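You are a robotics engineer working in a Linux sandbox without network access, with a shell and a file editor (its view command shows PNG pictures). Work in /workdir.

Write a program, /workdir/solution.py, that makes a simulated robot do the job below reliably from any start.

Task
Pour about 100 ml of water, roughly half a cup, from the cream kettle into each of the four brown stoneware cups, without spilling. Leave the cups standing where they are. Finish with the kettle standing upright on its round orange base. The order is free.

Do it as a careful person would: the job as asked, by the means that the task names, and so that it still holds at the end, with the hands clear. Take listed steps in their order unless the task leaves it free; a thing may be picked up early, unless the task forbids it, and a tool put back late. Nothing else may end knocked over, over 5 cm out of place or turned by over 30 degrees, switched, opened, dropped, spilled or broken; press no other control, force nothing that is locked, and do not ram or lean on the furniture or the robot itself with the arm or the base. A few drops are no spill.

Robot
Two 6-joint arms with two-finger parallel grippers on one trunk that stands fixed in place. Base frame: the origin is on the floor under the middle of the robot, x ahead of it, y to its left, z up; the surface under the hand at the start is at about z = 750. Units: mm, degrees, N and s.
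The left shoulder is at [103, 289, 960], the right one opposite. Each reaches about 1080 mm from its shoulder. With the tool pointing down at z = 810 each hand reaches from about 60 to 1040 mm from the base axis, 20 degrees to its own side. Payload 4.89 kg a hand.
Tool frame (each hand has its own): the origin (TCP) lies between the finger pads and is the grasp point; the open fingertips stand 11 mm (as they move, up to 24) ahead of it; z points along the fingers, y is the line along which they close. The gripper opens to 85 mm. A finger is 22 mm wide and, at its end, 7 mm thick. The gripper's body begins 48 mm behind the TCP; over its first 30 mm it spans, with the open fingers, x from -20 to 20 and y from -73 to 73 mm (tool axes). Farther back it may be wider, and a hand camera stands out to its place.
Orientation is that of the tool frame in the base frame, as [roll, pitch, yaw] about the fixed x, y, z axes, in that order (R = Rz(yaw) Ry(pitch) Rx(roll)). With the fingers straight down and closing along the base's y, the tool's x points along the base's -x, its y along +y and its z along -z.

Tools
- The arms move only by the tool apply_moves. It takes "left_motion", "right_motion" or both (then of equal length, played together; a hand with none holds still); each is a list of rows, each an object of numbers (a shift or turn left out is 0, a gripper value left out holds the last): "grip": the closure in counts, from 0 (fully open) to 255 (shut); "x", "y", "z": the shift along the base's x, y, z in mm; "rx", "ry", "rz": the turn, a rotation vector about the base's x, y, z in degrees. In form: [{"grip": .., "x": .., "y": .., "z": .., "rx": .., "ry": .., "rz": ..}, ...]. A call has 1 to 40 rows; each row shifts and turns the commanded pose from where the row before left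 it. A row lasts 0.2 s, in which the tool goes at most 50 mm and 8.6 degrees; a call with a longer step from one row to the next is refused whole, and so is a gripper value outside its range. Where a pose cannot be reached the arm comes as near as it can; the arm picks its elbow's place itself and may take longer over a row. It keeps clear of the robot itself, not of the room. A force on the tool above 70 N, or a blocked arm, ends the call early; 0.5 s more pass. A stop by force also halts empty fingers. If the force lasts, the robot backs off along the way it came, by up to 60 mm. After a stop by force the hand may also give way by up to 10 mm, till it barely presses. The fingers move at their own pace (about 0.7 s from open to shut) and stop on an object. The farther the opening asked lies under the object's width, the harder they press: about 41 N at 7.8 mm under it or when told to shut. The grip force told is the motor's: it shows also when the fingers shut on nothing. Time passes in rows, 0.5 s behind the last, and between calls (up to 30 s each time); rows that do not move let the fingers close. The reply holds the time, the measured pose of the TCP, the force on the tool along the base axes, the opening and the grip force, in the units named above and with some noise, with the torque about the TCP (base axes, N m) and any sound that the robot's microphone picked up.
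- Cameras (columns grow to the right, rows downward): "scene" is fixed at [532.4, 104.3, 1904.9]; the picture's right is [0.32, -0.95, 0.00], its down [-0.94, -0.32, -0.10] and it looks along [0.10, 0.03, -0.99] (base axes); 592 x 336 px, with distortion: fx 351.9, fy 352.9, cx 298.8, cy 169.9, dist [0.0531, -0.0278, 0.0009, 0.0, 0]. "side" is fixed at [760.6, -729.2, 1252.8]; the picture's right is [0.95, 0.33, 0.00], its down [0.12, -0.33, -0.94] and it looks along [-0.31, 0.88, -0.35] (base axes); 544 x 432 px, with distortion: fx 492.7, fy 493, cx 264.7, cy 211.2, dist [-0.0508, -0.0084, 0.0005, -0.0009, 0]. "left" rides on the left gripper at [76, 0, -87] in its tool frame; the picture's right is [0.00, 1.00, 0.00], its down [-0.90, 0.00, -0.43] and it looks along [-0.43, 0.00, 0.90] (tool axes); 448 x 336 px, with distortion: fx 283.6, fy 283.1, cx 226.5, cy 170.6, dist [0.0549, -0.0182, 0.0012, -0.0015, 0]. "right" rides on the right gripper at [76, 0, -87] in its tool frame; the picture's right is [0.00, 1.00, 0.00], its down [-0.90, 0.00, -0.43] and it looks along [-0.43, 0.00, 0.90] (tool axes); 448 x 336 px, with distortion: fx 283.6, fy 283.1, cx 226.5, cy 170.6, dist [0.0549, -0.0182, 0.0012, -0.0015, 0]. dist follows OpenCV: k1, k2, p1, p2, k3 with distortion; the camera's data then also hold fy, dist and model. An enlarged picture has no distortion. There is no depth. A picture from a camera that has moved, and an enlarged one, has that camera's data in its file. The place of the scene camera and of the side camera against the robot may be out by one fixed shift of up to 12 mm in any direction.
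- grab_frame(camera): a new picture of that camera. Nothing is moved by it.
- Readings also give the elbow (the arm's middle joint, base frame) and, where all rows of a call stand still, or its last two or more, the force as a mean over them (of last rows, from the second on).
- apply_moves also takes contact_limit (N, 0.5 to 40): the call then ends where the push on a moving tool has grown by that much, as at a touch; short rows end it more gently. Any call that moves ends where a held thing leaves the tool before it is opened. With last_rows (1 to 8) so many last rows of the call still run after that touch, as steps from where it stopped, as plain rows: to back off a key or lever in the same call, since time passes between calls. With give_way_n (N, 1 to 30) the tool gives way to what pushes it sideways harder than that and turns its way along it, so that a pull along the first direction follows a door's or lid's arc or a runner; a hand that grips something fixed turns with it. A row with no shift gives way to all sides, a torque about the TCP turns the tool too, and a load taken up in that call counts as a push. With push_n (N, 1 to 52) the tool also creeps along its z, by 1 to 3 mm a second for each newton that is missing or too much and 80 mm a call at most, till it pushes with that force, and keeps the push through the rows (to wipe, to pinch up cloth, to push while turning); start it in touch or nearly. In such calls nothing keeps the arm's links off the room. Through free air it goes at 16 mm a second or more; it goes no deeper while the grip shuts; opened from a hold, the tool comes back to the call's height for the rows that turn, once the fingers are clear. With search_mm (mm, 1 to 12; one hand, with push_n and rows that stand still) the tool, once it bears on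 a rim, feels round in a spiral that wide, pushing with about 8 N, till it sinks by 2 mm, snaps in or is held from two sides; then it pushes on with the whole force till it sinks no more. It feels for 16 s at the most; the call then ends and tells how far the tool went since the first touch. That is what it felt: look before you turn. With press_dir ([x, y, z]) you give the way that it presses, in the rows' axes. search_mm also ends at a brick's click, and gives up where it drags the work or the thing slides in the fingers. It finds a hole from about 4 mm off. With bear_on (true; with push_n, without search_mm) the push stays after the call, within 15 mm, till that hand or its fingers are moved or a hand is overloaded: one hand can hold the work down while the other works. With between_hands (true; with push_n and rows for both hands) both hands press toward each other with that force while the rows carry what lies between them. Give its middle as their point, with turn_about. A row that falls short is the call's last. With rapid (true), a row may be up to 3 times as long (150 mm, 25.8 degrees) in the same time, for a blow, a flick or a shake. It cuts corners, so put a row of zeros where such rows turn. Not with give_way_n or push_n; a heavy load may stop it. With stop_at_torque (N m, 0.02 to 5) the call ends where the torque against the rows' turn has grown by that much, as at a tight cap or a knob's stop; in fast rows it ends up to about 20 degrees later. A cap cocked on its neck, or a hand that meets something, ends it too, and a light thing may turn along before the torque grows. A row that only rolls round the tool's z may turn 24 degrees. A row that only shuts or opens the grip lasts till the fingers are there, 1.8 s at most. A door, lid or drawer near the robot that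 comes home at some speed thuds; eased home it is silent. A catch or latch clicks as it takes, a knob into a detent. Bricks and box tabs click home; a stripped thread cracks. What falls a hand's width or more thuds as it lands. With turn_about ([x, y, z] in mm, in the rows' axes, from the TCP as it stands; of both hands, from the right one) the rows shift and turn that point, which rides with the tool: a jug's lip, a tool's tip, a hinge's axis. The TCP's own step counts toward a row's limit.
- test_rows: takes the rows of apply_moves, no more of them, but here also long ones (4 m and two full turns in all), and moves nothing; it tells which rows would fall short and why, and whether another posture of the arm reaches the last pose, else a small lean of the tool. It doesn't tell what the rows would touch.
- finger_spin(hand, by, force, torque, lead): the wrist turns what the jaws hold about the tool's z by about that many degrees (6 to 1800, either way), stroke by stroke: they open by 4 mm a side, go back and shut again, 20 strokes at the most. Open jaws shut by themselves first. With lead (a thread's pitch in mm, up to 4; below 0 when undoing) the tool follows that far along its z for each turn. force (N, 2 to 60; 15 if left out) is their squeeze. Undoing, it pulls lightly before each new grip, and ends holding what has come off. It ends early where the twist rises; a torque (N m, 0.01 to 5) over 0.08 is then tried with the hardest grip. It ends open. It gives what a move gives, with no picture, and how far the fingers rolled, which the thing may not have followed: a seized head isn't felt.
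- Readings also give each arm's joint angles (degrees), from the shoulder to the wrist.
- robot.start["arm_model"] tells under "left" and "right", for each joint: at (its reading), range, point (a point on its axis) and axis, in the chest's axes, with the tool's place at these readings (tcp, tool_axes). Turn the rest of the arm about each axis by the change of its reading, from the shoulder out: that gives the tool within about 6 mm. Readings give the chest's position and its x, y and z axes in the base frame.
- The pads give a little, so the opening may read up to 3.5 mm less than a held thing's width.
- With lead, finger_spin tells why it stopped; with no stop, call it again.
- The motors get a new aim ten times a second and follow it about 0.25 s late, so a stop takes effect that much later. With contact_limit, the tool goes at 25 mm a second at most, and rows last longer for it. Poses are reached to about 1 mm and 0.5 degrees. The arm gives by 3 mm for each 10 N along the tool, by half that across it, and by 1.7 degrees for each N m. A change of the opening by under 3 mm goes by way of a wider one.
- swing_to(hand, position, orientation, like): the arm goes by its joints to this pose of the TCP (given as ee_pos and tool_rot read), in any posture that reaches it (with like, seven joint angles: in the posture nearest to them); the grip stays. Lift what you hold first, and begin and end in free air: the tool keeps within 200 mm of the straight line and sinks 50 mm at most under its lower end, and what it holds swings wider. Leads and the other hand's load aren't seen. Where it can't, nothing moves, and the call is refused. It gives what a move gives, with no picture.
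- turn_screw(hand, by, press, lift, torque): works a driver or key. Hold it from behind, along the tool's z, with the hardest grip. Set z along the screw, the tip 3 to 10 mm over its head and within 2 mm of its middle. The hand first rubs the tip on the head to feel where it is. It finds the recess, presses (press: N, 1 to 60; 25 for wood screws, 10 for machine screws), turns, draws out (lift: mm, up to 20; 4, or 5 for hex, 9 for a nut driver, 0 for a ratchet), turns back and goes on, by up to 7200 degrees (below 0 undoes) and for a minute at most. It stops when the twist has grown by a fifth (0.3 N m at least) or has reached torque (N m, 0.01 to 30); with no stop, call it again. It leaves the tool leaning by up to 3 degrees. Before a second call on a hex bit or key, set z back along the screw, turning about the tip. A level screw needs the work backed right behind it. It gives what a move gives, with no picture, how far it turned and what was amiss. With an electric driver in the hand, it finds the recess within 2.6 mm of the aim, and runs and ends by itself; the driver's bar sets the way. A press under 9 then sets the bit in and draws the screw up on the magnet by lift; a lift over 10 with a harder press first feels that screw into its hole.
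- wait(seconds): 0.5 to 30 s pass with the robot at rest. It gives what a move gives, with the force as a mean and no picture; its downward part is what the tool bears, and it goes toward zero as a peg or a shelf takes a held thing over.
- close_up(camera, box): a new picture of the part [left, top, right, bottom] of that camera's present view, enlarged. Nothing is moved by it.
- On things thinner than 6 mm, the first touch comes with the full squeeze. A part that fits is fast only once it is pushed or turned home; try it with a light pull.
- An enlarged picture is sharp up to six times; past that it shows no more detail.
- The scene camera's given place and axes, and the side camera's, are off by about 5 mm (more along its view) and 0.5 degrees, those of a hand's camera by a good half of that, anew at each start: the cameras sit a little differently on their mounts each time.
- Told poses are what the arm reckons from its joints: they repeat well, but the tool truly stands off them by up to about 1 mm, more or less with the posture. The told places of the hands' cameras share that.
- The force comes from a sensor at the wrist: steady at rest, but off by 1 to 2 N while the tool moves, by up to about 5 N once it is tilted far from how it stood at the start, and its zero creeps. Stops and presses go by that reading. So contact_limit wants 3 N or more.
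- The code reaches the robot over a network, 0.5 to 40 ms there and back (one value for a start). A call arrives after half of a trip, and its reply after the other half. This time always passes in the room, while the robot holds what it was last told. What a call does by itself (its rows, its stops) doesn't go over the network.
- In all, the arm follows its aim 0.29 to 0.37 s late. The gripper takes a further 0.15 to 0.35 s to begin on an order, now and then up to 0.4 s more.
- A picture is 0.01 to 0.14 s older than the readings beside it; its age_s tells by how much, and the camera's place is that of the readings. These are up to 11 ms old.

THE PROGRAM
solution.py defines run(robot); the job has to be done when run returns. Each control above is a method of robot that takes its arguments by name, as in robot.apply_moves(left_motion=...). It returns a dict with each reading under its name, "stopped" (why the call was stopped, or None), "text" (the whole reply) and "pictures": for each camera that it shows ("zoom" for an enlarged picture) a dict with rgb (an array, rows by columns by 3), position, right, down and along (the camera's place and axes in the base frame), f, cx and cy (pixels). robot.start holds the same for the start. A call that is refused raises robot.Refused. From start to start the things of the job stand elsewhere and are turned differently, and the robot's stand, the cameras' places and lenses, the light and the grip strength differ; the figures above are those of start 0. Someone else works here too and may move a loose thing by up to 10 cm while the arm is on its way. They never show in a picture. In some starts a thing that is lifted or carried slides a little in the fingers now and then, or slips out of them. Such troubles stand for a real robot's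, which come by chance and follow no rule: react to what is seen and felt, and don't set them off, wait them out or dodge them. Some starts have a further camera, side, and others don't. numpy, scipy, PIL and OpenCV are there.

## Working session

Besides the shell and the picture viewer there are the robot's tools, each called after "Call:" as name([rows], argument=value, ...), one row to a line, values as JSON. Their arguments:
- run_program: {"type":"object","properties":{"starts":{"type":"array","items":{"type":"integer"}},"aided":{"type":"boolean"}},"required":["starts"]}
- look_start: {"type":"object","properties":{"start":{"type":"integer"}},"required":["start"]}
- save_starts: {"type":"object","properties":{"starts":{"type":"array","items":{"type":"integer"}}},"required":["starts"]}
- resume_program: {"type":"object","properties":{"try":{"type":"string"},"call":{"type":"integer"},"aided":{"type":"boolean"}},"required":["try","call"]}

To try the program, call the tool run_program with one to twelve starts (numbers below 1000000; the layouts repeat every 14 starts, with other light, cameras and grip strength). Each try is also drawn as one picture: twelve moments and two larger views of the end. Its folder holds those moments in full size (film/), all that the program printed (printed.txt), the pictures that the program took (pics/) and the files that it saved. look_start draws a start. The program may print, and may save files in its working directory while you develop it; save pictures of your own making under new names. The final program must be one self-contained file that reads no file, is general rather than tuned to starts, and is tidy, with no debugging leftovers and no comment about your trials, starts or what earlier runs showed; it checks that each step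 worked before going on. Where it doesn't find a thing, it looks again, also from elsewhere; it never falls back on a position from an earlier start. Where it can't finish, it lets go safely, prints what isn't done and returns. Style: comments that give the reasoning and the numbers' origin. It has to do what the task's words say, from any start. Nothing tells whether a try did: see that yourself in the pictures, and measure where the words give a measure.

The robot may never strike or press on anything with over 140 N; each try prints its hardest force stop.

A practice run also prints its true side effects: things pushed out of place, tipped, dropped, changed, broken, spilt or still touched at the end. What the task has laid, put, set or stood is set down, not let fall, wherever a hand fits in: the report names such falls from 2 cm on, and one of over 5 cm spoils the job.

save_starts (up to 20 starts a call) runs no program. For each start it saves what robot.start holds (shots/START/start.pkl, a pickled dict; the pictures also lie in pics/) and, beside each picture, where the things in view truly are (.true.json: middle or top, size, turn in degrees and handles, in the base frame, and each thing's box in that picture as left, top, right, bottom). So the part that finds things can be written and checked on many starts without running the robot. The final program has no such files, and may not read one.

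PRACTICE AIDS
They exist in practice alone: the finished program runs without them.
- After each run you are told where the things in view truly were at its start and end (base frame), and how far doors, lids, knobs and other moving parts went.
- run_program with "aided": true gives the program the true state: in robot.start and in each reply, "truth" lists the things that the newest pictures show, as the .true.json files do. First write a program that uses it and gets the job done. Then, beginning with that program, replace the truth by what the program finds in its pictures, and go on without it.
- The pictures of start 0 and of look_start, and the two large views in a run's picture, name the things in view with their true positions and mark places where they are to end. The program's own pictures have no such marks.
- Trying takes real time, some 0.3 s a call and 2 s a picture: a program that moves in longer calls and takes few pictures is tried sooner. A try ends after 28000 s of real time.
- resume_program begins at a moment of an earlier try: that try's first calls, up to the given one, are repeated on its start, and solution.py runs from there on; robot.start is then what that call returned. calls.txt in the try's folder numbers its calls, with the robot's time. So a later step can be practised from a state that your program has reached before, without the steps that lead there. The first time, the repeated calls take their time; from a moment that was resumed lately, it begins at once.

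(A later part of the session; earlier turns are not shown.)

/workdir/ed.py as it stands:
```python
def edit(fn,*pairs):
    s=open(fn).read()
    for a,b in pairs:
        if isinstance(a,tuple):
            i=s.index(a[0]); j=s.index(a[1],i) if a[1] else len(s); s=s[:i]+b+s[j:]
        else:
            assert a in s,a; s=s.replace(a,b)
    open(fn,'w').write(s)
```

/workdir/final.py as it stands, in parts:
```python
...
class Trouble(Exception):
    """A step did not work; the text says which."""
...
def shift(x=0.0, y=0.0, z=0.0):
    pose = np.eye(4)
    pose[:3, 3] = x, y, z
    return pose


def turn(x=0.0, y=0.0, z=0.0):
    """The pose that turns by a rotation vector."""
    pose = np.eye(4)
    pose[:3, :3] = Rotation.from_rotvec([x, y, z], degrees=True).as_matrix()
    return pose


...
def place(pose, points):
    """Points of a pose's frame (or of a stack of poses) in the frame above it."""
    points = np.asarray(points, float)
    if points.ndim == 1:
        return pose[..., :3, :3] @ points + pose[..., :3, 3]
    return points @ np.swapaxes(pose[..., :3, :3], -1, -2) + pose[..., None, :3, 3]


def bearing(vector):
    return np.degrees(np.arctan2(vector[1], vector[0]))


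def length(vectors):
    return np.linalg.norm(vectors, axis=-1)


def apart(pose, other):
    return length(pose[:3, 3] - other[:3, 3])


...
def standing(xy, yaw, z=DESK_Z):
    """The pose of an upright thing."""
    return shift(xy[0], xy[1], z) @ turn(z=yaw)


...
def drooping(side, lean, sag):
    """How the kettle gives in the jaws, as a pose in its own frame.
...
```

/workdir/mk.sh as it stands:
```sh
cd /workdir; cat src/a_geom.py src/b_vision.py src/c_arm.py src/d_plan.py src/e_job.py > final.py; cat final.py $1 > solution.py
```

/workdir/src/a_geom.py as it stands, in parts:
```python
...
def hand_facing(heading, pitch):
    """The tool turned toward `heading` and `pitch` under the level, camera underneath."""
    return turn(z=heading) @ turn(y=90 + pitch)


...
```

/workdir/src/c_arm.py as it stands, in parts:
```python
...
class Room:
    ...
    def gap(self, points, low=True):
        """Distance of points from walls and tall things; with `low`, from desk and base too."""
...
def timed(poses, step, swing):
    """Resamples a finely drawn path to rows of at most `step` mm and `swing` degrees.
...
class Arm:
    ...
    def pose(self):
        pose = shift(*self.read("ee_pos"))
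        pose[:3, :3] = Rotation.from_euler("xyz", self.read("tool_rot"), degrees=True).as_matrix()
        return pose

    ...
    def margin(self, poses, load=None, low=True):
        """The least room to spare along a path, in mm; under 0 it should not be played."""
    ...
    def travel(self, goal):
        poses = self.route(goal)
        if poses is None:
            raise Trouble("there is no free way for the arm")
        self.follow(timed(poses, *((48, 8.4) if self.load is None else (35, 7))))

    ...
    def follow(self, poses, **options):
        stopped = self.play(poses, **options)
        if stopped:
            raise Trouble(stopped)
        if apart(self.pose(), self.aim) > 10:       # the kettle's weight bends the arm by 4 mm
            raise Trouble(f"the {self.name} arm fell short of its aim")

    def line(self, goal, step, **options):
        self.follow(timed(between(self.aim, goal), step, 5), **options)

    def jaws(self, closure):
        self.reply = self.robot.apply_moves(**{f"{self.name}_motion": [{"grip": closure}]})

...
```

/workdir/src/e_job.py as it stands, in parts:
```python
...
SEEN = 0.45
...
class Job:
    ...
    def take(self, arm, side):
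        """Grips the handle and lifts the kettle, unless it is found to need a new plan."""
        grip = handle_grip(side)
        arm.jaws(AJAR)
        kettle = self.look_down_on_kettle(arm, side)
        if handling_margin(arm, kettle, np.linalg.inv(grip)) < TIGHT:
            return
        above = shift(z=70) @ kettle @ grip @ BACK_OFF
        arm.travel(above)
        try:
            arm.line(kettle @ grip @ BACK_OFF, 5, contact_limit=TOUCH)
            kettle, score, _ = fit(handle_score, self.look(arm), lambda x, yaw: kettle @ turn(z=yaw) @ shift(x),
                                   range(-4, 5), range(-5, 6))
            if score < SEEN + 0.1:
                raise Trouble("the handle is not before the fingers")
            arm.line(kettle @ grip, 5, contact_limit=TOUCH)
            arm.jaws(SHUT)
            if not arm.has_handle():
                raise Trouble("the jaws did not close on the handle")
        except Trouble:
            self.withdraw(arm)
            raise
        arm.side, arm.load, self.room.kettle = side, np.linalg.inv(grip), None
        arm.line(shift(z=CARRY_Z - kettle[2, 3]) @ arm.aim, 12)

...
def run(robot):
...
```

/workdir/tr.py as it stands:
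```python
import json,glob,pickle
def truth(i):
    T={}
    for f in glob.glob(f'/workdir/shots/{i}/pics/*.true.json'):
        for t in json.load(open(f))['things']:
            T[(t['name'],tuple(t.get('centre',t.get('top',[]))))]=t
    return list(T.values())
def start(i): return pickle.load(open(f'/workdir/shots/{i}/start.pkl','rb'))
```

View /workdir/v/a.png

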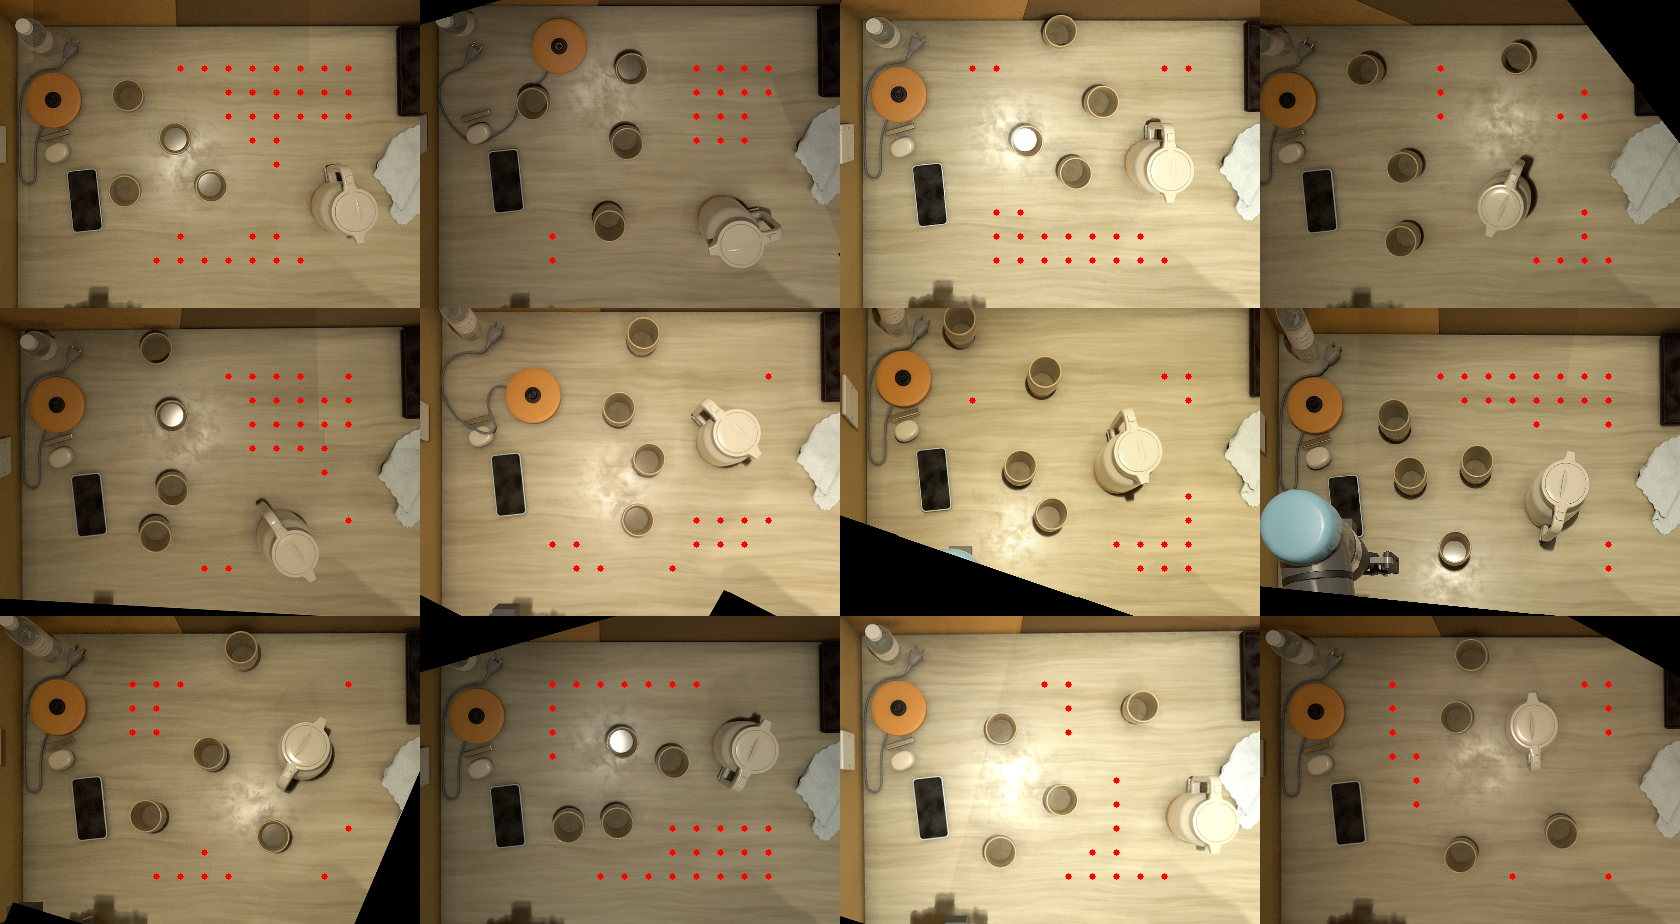

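```bash
cd /workdir && sed -i 's/if score < SEEN + 0.1:\n//' src/e_job.py && python - <<'E'
from ed import edit
edit('src/e_job.py',("            if score < SEEN + 0.1:\n                raise Trouble(\"the handle","            if score < SEEN + 0.15:\n                raise Trouble(\"the handle"))
E
sh mk.sh; cat > mock.py <<'E'
import sys,time,io,contextlib,numpy as np, final as S
from tr import truth,start
from final import shift,turn,standing,place,length,bearing
def lay(i):
    T=truth(i); g=lambda n:[t for t in T if t['name']==n]
    k=g('electric kettle')[0]; K=standing(k['centre'],k['yaw']+180)@shift(16); ph=g('mobile phone')[0]['centre']
    return K,[standing(c['centre'],0) for c in g('stoneware cup')],[standing(b['top'],0) for b in g('kettle base') if 'top' in b][0],standing((997+ph[0]-563,597+ph[1]-429),0)
class Mock:
    class Refused(Exception): pass
    def __init__(s,i,seed=None,slip=0,spin=0):
        s.start=start(i); s.K,s.cups,s.base,s.corner=lay(i%14); s.rng=np.random.default_rng(seed); s.slip=slip
        if seed is not None:
            for thing in [s.K]+s.cups[:seed%3]:
                for _ in range(100):
                    a=s.rng.uniform(0,7); q=thing[:2,3]+s.rng.uniform(30,100)*np.array([np.cos(a),np.sin(a)]); R=105 if thing is s.K else 38
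                    if q[0]<s.corner[0,3]-R and q[1]>-240 and all(length(q-o[:2,3])>R+r+5 for o,r in [(s.K,105),(s.base,69)]+[(c,38) for c in s.cups] if o is not thing): thing[:2,3]=q; break
            s.K=s.K@turn(z=s.rng.uniform(-spin,spin))
        s.K0=s.K.copy(); s.T={}
        for h in('left','right'):
            P=shift(*s.start[h+'_ee_pos']); P[:3,:3]=S.Rotation.from_euler('xyz',s.start[h+'_tool_rot'],degrees=True).as_matrix(); s.T[h]=P
        s.w=dict(left=85,right=85); s.held=None; s.t=0; s.pics=0; s.lean=0; s.brink=41; s.water=[0]*4; s.takes=''; s.spill=0
    def rep(s,stop=None):
        r={'stopped':stop}
        for h in s.T: r.update({h+'_ee_pos':s.T[h][:3,3],h+'_tool_rot':S.Rotation.from_matrix(s.T[h][:3,:3]).as_euler('xyz',degrees=True),h+'_grip_width':s.w[h]})
        return r
    def wait(s,seconds): return s.rep()
    def apply_moves(s,contact_limit=None,**k):
        (n,rows),=k.items(); h=n[:-7]; s.t+=.5
        for r in rows:
            s.t+=.2; d=[r.get(a,0) for a in 'xyz']; w=[r.get('r'+a,0) for a in 'xyz']
            if length(d)>50 or length(w)>8.6: raise Mock.Refused('long')
            T=turn(*w)@s.T[h]; T[:3,3]=s.T[h][:3,3]+d; s.T[h]=T
            if 'grip' in r:
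                s.w[h]={0:85,160:31,255:14.7}[r['grip']]
                if r['grip']==255:
                    s.side=1 if T[:3,2]@s.K[:3,1]<0 else -1; s.held=h; s.L=np.linalg.inv(T)@s.K; s.lean=0; s.takes+=h[0]
                elif s.held==h: s.held=None; s.K=standing(s.K[:2,3],bearing(s.K[:,0]),766 if length(s.K[:2,3]-s.base[:2,3])<50 else 750)
            if s.held==h:
                if s.rng.random()<s.slip: s.lean=min(12,s.lean+4)
                s.K=T@s.L@S.drooping(s.side,s.lean,0); tilt=np.degrees(np.arcsin(-s.K[2,0]))
                if tilt>s.brink:
                    dd=[length(place(s.K,S.LIP)[:2]-c[:2,3]) for c in s.cups]; s.water[np.argmin(dd)]+=13.6*(tilt-s.brink); s.brink=tilt; s.spill+=min(dd)>25
                if contact_limit and tilt<5 and s.K[2,3]<(766 if length(s.K[:2,3]-s.base[:2,3])<50 else 750): return s.rep('touch')
        return s.rep()
    def grab_frame(s,camera): s.pics+=1; return {'pictures':s.start['pictures']}
    def close_up(s,camera,box): s.pics+=1; return {'pictures':{'zoom':s.start['pictures'][camera]}}
def go(i,seed=None,slip=0,spin=0):
    m=Mock(i,seed,slip,spin)
    def seek(score,view,pose,reach,step=2):
        t={S.corner_score:[m.corner],S.base_score:[m.base],S.cup_score:m.cups}[score]; return min(t,key=lambda c:S.apart(c,pose)).copy(),0.9
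    S.seek=seek; S.find_kettle=lambda v,p,r:(m.K.copy(),.9); S.find_cups=lambda v,p,r:[(c.copy(),.9) for c in m.cups]; S.mount_error=lambda v,t:(np.zeros(3),.9)
    S.fit=lambda sc,v,posed,*t:(posed(*[0]*len(t)),.9,np.array([m.lean]+[0]*(len(t)-1))); S.stitch=lambda f,t,s:f
    S.water_line=lambda v,c:(lambda w:(w/S.ML_PER_MM+S.EMPTY_Z,.9*(w>35)))(m.water[np.argmin([S.apart(c,o) for o in m.cups])])
    S.is_bare=lambda v,q:q[1]>-200 and all(length(np.array(q)-o[:2,3])>96+r for o,r in [(m.K0,95),(m.base,69)]+[(c,45) for c in m.cups])
    t0=time.time(); o=io.StringIO()
    with contextlib.redirect_stdout(o): S.run(m)
    bad=sorted({l for l in o.getvalue().splitlines() if not l.startswith('Done') and 'holds' not in l})
    return f'{i} {seed} K {m.K0[:2,3].round()} {bearing(-m.K0[:,0]):.0f} sim {m.t:.0f} pics {m.pics} cpu {time.time()-t0:.0f} {m.takes} {np.round(m.water)} spill {m.spill} {bad}'
if __name__=='__main__':
    for i in range(14): print(go(i,slip=0.004*(i%2)),flush=True)
E
OMP_NUM_THREADS=1 python mock.py
```

```text
0 None K [ 550. -191.] 10 sim 180 pics 44 cpu 1 l [100. 100. 100. 100.] spill 0 []
1 None K [ 516. -106.] -77 sim 180 pics 42 cpu 2 l [100. 100. 100. 100.] spill 0 []
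2 None K [ 644. -113.] 1 sim 183 pics 45 cpu 1 l [100. 100. 100. 100.] spill 0 []
3 None K [574.  16.] -23 sim 214 pics 47 cpu 2 ll [100. 100. 100. 100.] spill 0 []
4 None K [488. -44.] 33 sim 179 pics 43 cpu 2 l [100. 100. 100. 100.] spill 0 []
5 None K [719. -98.] 44 sim 245 pics 50 cpu 2 lll [100. 100. 100. 100.] spill 0 []
6 None K [641. -28.] 13 sim 181 pics 44 cpu 1 l [100. 100. 100. 100.] spill 0 []
7 None K [573. -74.] 170 sim 215 pics 48 cpu 2 ll [100. 100. 100. 100.] spill 0 []
8 None K [692. -96.] 147 sim 180 pics 43 cpu 1 l [100. 100. 100. 100.] spill 0 []
9 None K [ 738. -140.] 156 sim 212 pics 46 cpu 2 ll [100. 100. 100. 100.] spill 0 []
10 None K [ 875. -169.] 32 sim 180 pics 43 cpu 1 l [100. 100. 100. 100.] spill 0 []
11 None K [ 533. -218.] -2 sim 180 pics 39 cpu 1 l [100. 100. 100. 100.] spill 0 []
12 None K [ 877. -117.] 146 sim 219 pics 46 cpu 2 rl [100. 100. 100. 100.] spill 0 []
13 None K [771. -16.] -177 sim 257 pics 55 cpu 2 lll [100. 100. 100. 100.] spill 0 []
```

```bash
cd /workdir && cat > src/x_spy.py <<'E'


import pickle, sys, traceback
OUT=[];LOG=[];EV=[]
class Spy:
    def __init__(s,r): s.r=r; s.start=r.start; s.Refused=r.Refused
    def __getattr__(s,n):
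        def f(**k):
            rep=getattr(s.r,n)(**k); who=[x.name for x in traceback.extract_stack() if x.name in dir(Job) and x.name not in('look','persist')]; j=JOB[0]
            LOG.append((n,len(OUT),{a:v for a,v in rep.items() if a!='pictures'},who,j.left.load,j.left.side))
            if n in('grab_frame','close_up'):
                p=dict(list(rep['pictures'].values())[0]); p.update(tag=who[-1],cam=k['camera'],truth=rep.get('truth'),tool=(j.right if k['camera']=='right' else j.left).pose(),load=j.left.load,side=j.left.side,err=j.errors[k['camera']]); OUT.append(p)
            return rep
        return f
JOB=[]
_init=Job.__init__
def _i(s,r): JOB.append(s); _init(s,r)
Job.__init__=_i
def _wrap(name):
    g=globals()[name]
    def f(*a):
        r=g(*a); EV.append((name,getattr(a[0],'__name__',''),len(OUT)-1,r)); return r
    globals()[name]=f
_wrap('fit'); _wrap('water_line')
_run=run
def extra(j): pass
def run(robot):
    try: _run(Spy(robot)); extra(JOB[0])
    finally: pickle.dump((OUT,LOG,EV),open('e.pkl','wb'))
E
cat > src/x_dump.py <<'E'
def extra(j):
    a=j.left; cups=j.room.cups; op=[]
    for i,c in enumerate(cups):
        j.room.cups=[o for o in cups if o is not c]
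        for h in range(-90,91,15):
            T=shift(*place(c,(0,0,52)))@hand_facing(h,35)@shift(z=6)
            for s in(1,-1):
                P=[T@shift(z=-70),T]+[shift(z=170)@T@turn(z=s*x) for x in range(0,181,10)]
                side=min(j.room.gap(place(T,[(0,70,-40),(0,-70,-40),(0,55,0),(0,-55,0)]),False))-15
                op.append((min(a.margin(P),side,15)+.01*min(side,100),i,P))
    m,i,P=max(op,key=lambda o:o[0]); j.room.cups=cups
    a.travel(shift(z=60)@P[0]); a.line(P[0],20); a.line(P[1],12); a.jaws(255); a.line(P[2],20); a.follow(timed(np.array(P[2:]),20,5)); j.robot.wait(seconds=4)
    a.follow(timed(np.array(P[:1:-1]),20,8)); a.line(P[1],15); a.jaws(0); a.line(P[0],15); print('dumped',i+1)
E
sh mk.sh "src/x_spy.py src/x_dump.py"
```

```text
(no output)
```

Call:
run_program(starts=[24,26,14,22,20,17], aided=true)

```text
start 24: the program ran to its end; ended at 271 s after 126 calls; force stops 0; side effects: spilled 111 ml or g; something was spilt; picture: runs/010_start24/film.png
truly, at the start (base frame, mm): electric kettle middle [889.0, -160.0, 824.0], turned 32.0 degrees; stoneware cup middle [825.0, 197.0, 785.0], turned 93.0 degrees; stoneware cup middle [724.0, 334.0, 785.0], turned -8.0 degrees; stoneware cup middle [584.0, 92.0, 785.0], turned -120.0 degrees; stoneware cup middle [467.0, 260.0, 785.0], turned -127.0 degrees; kettle base top [812.0, 505.0, 766.0], turned -90.0 degrees; mobile phone middle [563.0, 429.0, 755.0], turned -84.0 degrees; teaspoon middle [532.0, -578.0, 757.0], turned -2.0 degrees; tea bag middle [497.0, -660.0, 760.0]; tea bag middle [560.0, -658.0, 760.0]; earbud case lid middle [682.0, 496.0, 770.0], turned to -0.0 degrees (shut 0.0, open 100.0); bamboo dish middle [560.0, -658.0, 757.0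], turned -89.0 degrees; earbud case middle [682.0, 496.0, 757.0], turned -66.0 degrees; tea bag middle [623.0, -656.0, 760.0]
truly, at the end (base frame, mm): electric kettle middle [798.0, 507.0, 840.0], turned 166.0 degrees; stoneware cup middle [825.0, 197.0, 785.0], turned 94.0 degrees; stoneware cup middle [724.0, 334.0, 785.0], turned -8.0 degrees; stoneware cup middle [582.0, 94.0, 785.0], turned -118.0 degrees; stoneware cup middle [467.0, 260.0, 785.0], turned -127.0 degrees; kettle base top [812.0, 505.0, 766.0], turned -90.0 degrees; mobile phone middle [563.0, 429.0, 755.0], turned -84.0 degrees; tea bag middle [497.0, -660.0, 760.0]; teaspoon middle [532.0, -578.0, 757.0], turned -2.0 degrees; tea bag middle [560.0, -658.0, 760.0]; bamboo dish middle [560.0, -658.0, 757.0], turned -89.0 degrees
truly, parts that move: earbud case lid turns from 0 (shut) to 100 (open) degrees: -0 at the start, -0 to -0 on the way, -0 at the end; desk light switch rocker turns from -7 (shut) to 7 (open) degrees: 7 at the start, 7 to 7 on the way, 7 at the end; kettle lid turns from 0 (shut) to 80 (open) degrees: 0 at the start, 0 to 0 on the way, 0 at the end; kettle lid button slides from 0 (shut) to 3 (open) mm: -0 at the start, -0 to -0 on the way, -0 at the end; kettle switch turns from 0 (shut) to 14 (open) degrees: -0 at the start, -0 to -0 on the way, 0 at the end
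Done: cup 1 holds about 102 ml.
Done: cup 2 holds about 106 ml.
Done: cup 3 holds about 105 ml.
Done: cup 4 holds about 98 ml.
Done: the kettle is on its base.
dumped 3

start 26: the program ran to its end; ended at 612 s after 304 calls; force stops 0; side effects: spilled 101 ml or g; something was spilt; picture: runs/010_start26/film.png
truly, at the start (base frame, mm): electric kettle middle [864.0, -108.0, 824.0], turned 146.0 degrees; stoneware cup middle [977.0, 143.0, 785.0], turned 179.0 degrees; stoneware cup middle [832.0, 132.0, 785.0], turned 77.0 degrees; stoneware cup middle [727.0, 211.0, 785.0], turned 104.0 degrees; stoneware cup middle [499.0, 88.0, 785.0], turned -67.0 degrees; kettle base top [862.0, 555.0, 766.0], turned -90.0 degrees; kettle lid button middle [818.0, -76.0, 898.0], slid to -0.0 (shut 0.0, open 3.0); kettle lid middle [878.0, -117.0, 896.0], turned to 0.0 degrees (shut 0.0, open 80.0); mobile phone middle [613.0, 479.0, 755.0], turned -84.0 degrees
truly, at the end (base frame, mm): electric kettle middle [848.0, 561.0, 840.0], turned 167.0 degrees; stoneware cup middle [977.0, 143.0, 785.0], turned 179.0 degrees; stoneware cup middle [832.0, 132.0, 785.0], turned 77.0 degrees; stoneware cup middle [727.0, 211.0, 785.0], turned 104.0 degrees; stoneware cup middle [500.0, 89.0, 785.0], turned -70.0 degrees; kettle base top [863.0, 555.0, 766.0], turned -89.0 degrees; mobile phone middle [613.0, 479.0, 755.0], turned -84.0 degrees; tea bag middle [547.0, -610.0, 760.0]; teaspoon middle [582.0, -528.0, 757.0], turned -2.0 degrees
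truly, parts that move: kettle lid button slides from 0 (shut) to 3 (open) mm: -0 at the start, -0 to -0 on the way, -0 at the end; kettle lid turns from 0 (shut) to 80 (open) degrees: 0 at the start, 0 to 0 on the way, 0 at the end; desk light switch rocker turns from -7 (shut) to 7 (open) degrees: 7 at the start, 7 to 7 on the way, 7 at the end; kettle switch turns from 0 (shut) to 14 (open) degrees: -0 at the start, -0 to -0 on the way, 0 at the end; earbud case lid turns from 0 (shut) to 100 (open) degrees: -0 at the start, -0 to -0 on the way, -0 at the end
Trouble: stopped in row 14 (left hand): the force on the tool changed by as much as was asked; the commanded pose now lies on the row's line, as far along as the tool got
Trouble: stopped in row 14 (left hand): the force on the tool changed by as much as was asked; the commanded pose now lies on the row's line, as far along as the tool got
Trouble: stopped in row 14 (left hand): the force on the tool changed by as much as was asked; the commanded pose now lies on the row's line, as far along as the tool got
Trouble: a cup or the base is not where it was
Trouble: the kettle did not come down flat
Not done: cup 1 holds about 73 ml.
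Done: cup 2 holds about 113 ml.
Done: cup 3 holds about 111 ml.
Done: cup 4 holds about 95 ml.
Done: the kettle is on its base.
dumped 4

start 14: the program ran to its end; ended at 403 s after 185 calls; force stops 0; side effects: spilled 104 ml or g; something was spilt; picture: runs/010_start14/film.png
truly, at the start (base frame, mm): electric kettle middle [566.0, -188.0, 824.0], turned 10.0 degrees; stoneware cup middle [715.0, 204.0, 785.0], turned -91.0 degrees; stoneware cup middle [816.0, 315.0, 785.0], turned -66.0 degrees; stoneware cup middle [590.0, 323.0, 785.0], turned -14.0 degrees; stoneware cup middle [601.0, 118.0, 785.0], turned 138.0 degrees; kettle base top [812.0, 505.0, 766.0], turned -90.0 degrees; kettle lid middle [550.0, -191.0, 896.0], turned to 0.0 degrees (shut 0.0, open 80.0); kettle lid button middle [621.0, -178.0, 898.0], slid to -0.0 (shut 0.0, open 3.0); kettle switch middle [627.0, -177.0, 765.0], turned to -0.0 degrees (shut 0.0, open 14.0); desk light switch rocker middle [80.0, 584.0, 1143.0], turned to 7.0 degrees (shut -7.0, open 7.0); mobile phone middle [563.0, 429.0, 755.0], turned -84.0 degrees
truly, at the end (base frame, mm): electric kettle middle [798.0, 509.0, 840.0], turned 169.0 degrees; stoneware cup middle [715.0, 204.0, 785.0], turned -91.0 degrees; stoneware cup middle [816.0, 315.0, 785.0], turned -66.0 degrees; stoneware cup middle [590.0, 323.0, 785.0], turned -14.0 degrees; stoneware cup middle [605.0, 120.0, 785.0], turned 136.0 degrees; kettle base top [812.0, 505.0, 766.0], turned -90.0 degrees; mobile phone middle [563.0, 429.0, 755.0], turned -84.0 degrees; tea bag middle [497.0, -660.0, 760.0]; teaspoon middle [532.0, -578.0, 757.0], turned -2.0 degrees; earbud case lid middle [682.0, 496.0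, 770.0], turned to -0.0 degrees (shut 0.0, open 100.0); earbud case middle [682.0, 496.0, 757.0], turned -66.0 degrees; tea bag middle [560.0, -658.0, 760.0]; bamboo dish middle [560.0, -658.0, 757.0], turned -89.0 degrees
truly, parts that move: kettle lid turns from 0 (shut) to 80 (open) degrees: 0 at the start, 0 to 0 on the way, 0 at the end; kettle lid button slides from 0 (shut) to 3 (open) mm: -0 at the start, -0 to -0 on the way, -0 at the end; kettle switch turns from 0 (shut) to 14 (open) degrees: -0 at the start, -0 to -0 on the way, 0 at the end; desk light switch rocker turns from -7 (shut) to 7 (open) degrees: 7 at the start, 7 to 7 on the way, 7 at the end; earbud case lid turns from 0 (shut) to 100 (open) degrees: -0 at the start, -0 to -0 on the way, -0 at the end
Done: cup 1 holds about 103 ml.
Done: cup 2 holds about 111 ml.
Done: cup 3 holds about 97 ml.
Done: cup 4 holds about 91 ml.
Done: the kettle is on its base.
dumped 3

start 22: the program ran to its end; ended at 386 s after 171 calls; force stops 0; side effects: spilled 127 ml or g; something was spilt; picture: runs/010_start22/film.png
truly, at the start (base frame, mm): electric kettle middle [679.0, -87.0, 824.0], turned 147.0 degrees; stoneware cup middle [691.0, 125.0, 785.0], turned 34.0 degrees; stoneware cup middle [935.0, 50.0, 785.0], turned -141.0 degrees; stoneware cup middle [544.0, 271.0, 785.0], turned -40.0 degrees; stoneware cup middle [497.0, -25.0, 785.0], turned -146.0 degrees; kettle base top [812.0, 505.0, 766.0], turned -90.0 degrees; kettle lid button middle [632.0, -57.0, 898.0], slid to -0.0 (shut 0.0, open 3.0); kettle lid middle [693.0, -96.0, 896.0], turned to 0.0 degrees (shut 0.0, open 80.0); kettle switch middle [627.0, -53.0, 765.0], turned to -0.0 degrees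 (shut 0.0, open 14.0); mobile phone middle [563.0, 429.0, 755.0], turned -84.0 degrees; earbud case lid middle [682.0, 496.0, 770.0], turned to -0.0 degrees (shut 0.0, open 100.0); earbud case middle [682.0, 496.0, 757.0], turned -66.0 degrees; lipstick middle [725.0, 503.0, 755.0], turned -74.0 degrees; bottle cap middle [950.0, 523.0, 924.0], turned -52.0 degrees; kettle base middle [812.0, 505.0, 764.0], turned -90.0 degrees; kettle cord middle [744.0, 565.0, 753.0]
truly, at the end (base frame, mm): electric kettle middle [797.0, 508.0, 840.0], turned 160.0 degrees; stoneware cup middle [691.0, 125.0, 785.0], turned 34.0 degrees; stoneware cup middle [935.0, 50.0, 785.0], turned -141.0 degrees; stoneware cup middle [544.0, 271.0, 785.0], turned -40.0 degrees; stoneware cup middle [497.0, -25.0, 785.0], turned -146.0 degrees; kettle base top [812.0, 504.0, 766.0], turned -90.0 degrees; mobile phone middle [563.0, 429.0, 755.0], turned -84.0 degrees; tea bag middle [497.0, -660.0, 760.0]; teaspoon middle [532.0, -578.0, 757.0], turned -2.0 degrees; earbud case lid middle [682.0, 496.0, 770.0], turned to -0.0 degrees (shut 0.0, open 100.0); earbud case middle [682.0, 496.0, 757.0], turned -66.0 degrees; tea bag middle [560.0, -658.0, 760.0]; lipstick middle [725.0, 503.0, 755.0], turned -74.0 degrees; bamboo dish middle [560.0, -658.0, 757.0], turned -89.0 degrees
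truly, parts that move: kettle lid button slides from 0 (shut) to 3 (open) mm: -0 at the start, -0 to -0 on the way, -0 at the end; kettle lid turns from 0 (shut) to 80 (open) degrees: 0 at the start, 0 to 0 on the way, 0 at the end; kettle switch turns from 0 (shut) to 14 (open) degrees: -0 at the start, -0 to -0 on the way, 0 at the end; earbud case lid turns from 0 (shut) to 100 (open) degrees: -0 at the start, -0 to -0 on the way, -0 at the end; desk light switch rocker turns from -7 (shut) to 7 (open) degrees: 7 at the start, 7 to 7 on the way, 7 at the end
Done: cup 1 holds about 99 ml.
Done: cup 2 holds about 117 ml.
Done: cup 3 holds about 98 ml.
Done: cup 4 holds about 96 ml.
Done: the kettle is on its base.
dumped 2

start 20: the program ran to its end; ended at 354 s after 198 calls; force stops 0; side effects: spilled 108 ml or g; something was spilt; picture: runs/010_start20/film.png
truly, at the start (base frame, mm): electric kettle middle [657.0, -24.0, 824.0], turned 13.0 degrees; stoneware cup middle [973.0, 362.0, 785.0], turned -152.0 degrees; stoneware cup middle [850.0, 162.0, 785.0], turned -10.0 degrees; stoneware cup middle [631.0, 218.0, 785.0], turned 97.0 degrees; stoneware cup middle [520.0, 144.0, 785.0], turned -19.0 degrees; kettle base top [862.0, 505.0, 766.0], turned -90.0 degrees; kettle lid middle [641.0, -28.0, 896.0], turned to 0.0 degrees (shut 0.0, open 80.0); kettle lid button middle [712.0, -12.0, 898.0], slid to -0.0 (shut 0.0, open 3.0); mobile phone middle [613.0, 429.0, 755.0], turned -84.0 degrees; kettle switch middle [718.0, -11.0, 765.0], turned to -0.0 degrees (shut 0.0, open 14.0); earbud case lid middle [732.0, 496.0, 770.0], turned to -0.0 degrees (shut 0.0, open 100.0)
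truly, at the end (base frame, mm): electric kettle middle [845.0, 504.0, 840.0], turned 169.0 degrees; stoneware cup middle [973.0, 362.0, 785.0], turned -152.0 degrees; stoneware cup middle [851.0, 163.0, 785.0], turned -11.0 degrees; stoneware cup middle [631.0, 218.0, 785.0], turned 97.0 degrees; stoneware cup middle [520.0, 144.0, 785.0], turned -19.0 degrees; kettle base top [860.0, 503.0, 766.0], turned -89.0 degrees; kettle plug middle [984.0, 466.0, 761.0], turned -120.0 degrees; mobile phone middle [613.0, 429.0, 755.0], turned -84.0 degrees; kettle lid middle [861.0, 501.0, 912.0], turned to 0.0 degrees (shut 0.0, open 80.0); kettle base middle [860.0, 503.0, 764.0], turned -89.0 degrees; earbud case lid middle [732.0, 496.0, 770.0], turned to -0.0 degrees (shut 0.0, open 100.0); lipstick middle [775.0, 503.0, 755.0], turned -74.0 degrees; earbud case middle [732.0, 496.0, 757.0], turned -66.0 degrees; kettle switch middle [784.0, 517.0, 781.0], turned to 0.0 degrees (shut 0.0, open 14.0); kettle lid button middle [790.0, 515.0, 914.0], slid to -0.0 (shut 0.0, open 3.0); tea bag middle [547.0, -660.0, 760.0]
truly, parts that move: kettle lid turns from 0 (shut) to 80 (open) degrees: 0 at the start, 0 to 0 on the way, 0 at the end; kettle lid button slides from 0 (shut) to 3 (open) mm: -0 at the start, -0 to -0 on the way, -0 at the end; kettle switch turns from 0 (shut) to 14 (open) degrees: -0 at the start, -0 to -0 on the way, 0 at the end; earbud case lid turns from 0 (shut) to 100 (open) degrees: -0 at the start, -0 to -0 on the way, -0 at the end
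Trouble: stopped in row 15 (left hand): the force on the tool changed by as much as was asked; the commanded pose now lies on the row's line, as far along as the tool got
Trouble: stopped in row 14 (left hand): the force on the tool changed by as much as was asked; the commanded pose now lies on the row's line, as far along as the tool got
Trouble: a cup or the base is not where it was
Trouble: a cup or the base is not where it was
Not done: cup 1 holds about 0 ml.
Done: cup 2 holds about 102 ml.
Done: cup 3 holds about 107 ml.
Done: cup 4 holds about 99 ml.
Done: the kettle is on its base.
dumped 2

start 17: the program ran to its end; ended at 379 s after 199 calls; force stops 0; side effects: spilled 110 ml or g; something was spilt; picture: runs/010_start17/film.png
truly, at the start (base frame, mm): electric kettle middle [589.0, 10.0, 824.0], turned -23.0 degrees; stoneware cup middle [884.0, 352.0, 785.0], turned -14.0 degrees; stoneware cup middle [911.0, -11.0, 785.0], turned 96.0 degrees; stoneware cup middle [652.0, 258.0, 785.0], turned -129.0 degrees; stoneware cup middle [478.0, 262.0, 785.0], turned 145.0 degrees; kettle base top [812.0, 555.0, 766.0], turned -90.0 degrees; kettle lid middle [574.0, 17.0, 896.0], turned to 0.0 degrees (shut 0.0, open 80.0); kettle lid button middle [641.0, -11.0, 898.0], slid to -0.0 (shut 0.0, open 3.0); mobile phone middle [563.0, 479.0, 755.0], turned -84.0 degrees; earbud case lid middle [682.0, 546.0, 770.0], turned to -0.0 degrees (shut 0.0, open 100.0); earbud case middle [682.0, 546.0, 757.0], turned -66.0 degrees; lipstick middle [725.0, 553.0, 755.0], turned -74.0 degrees; kettle switch middle [646.0, -14.0, 765.0], turned to -0.0 degrees (shut 0.0, open 14.0); bottle cap middle [950.0, 573.0, 924.0], turned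 -52.0 degrees; kettle cord middle [744.0, 615.0, 753.0]; kettle base middle [812.0, 555.0, 764.0], turned -90.0 degrees
truly, at the end (base frame, mm): electric kettle middle [796.0, 560.0, 840.0], turned 168.0 degrees; stoneware cup middle [884.0, 352.0, 785.0], turned -14.0 degrees; stoneware cup middle [911.0, -11.0, 785.0], turned 96.0 degrees; stoneware cup middle [652.0, 258.0, 785.0], turned -129.0 degrees; stoneware cup middle [478.0, 262.0, 785.0], turned 145.0 degrees; kettle base top [812.0, 555.0, 766.0], turned -90.0 degrees; mobile phone middle [563.0, 479.0, 755.0], turned -84.0 degrees; tea bag middle [497.0, -610.0, 760.0]; earbud case lid middle [682.0, 546.0, 770.0], turned to -0.0 degrees (shut 0.0, open 100.0); earbud case middle [682.0, 546.0, 757.0], turned -66.0 degrees; teaspoon middle [532.0, -528.0, 757.0], turned -2.0 degrees; tea bag middle [560.0, -608.0, 760.0]; bamboo dish middle [560.0, -608.0, 757.0], turned -89.0 degrees; lipstick middle [725.0, 553.0, 755.0], turned -74.0 degrees
truly, parts that move: kettle lid turns from 0 (shut) to 80 (open) degrees: 0 at the start, 0 to 0 on the way, 0 at the end; kettle lid button slides from 0 (shut) to 3 (open) mm: -0 at the start, -0 to -0 on the way, -0 at the end; earbud case lid turns from 0 (shut) to 100 (open) degrees: -0 at the start, -0 to -0 on the way, -0 at the end; kettle switch turns from 0 (shut) to 14 (open) degrees: -0 at the start, -0 to -0 on the way, 0 at the end; desk light switch rocker turns from -7 (shut) to 7 (open) degrees: 7 at the start, 7 to 7 on the way, 7 at the end
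Trouble: stopped in row 13 (left hand): the force on the tool changed by as much as was asked; the commanded pose now lies on the row's line, as far along as the tool got
Trouble: no hand has room at the kettle's handle
Trouble: stopped in row 13 (left hand): the force on the tool changed by as much as was asked; the commanded pose now lies on the row's line, as far along as the tool got
Done: cup 1 holds about 103 ml.
Done: cup 2 holds about 106 ml.
Done: cup 3 holds about 95 ml.
Done: cup 4 holds about 103 ml.
Done: the kettle is on its base.
dumped 4
```

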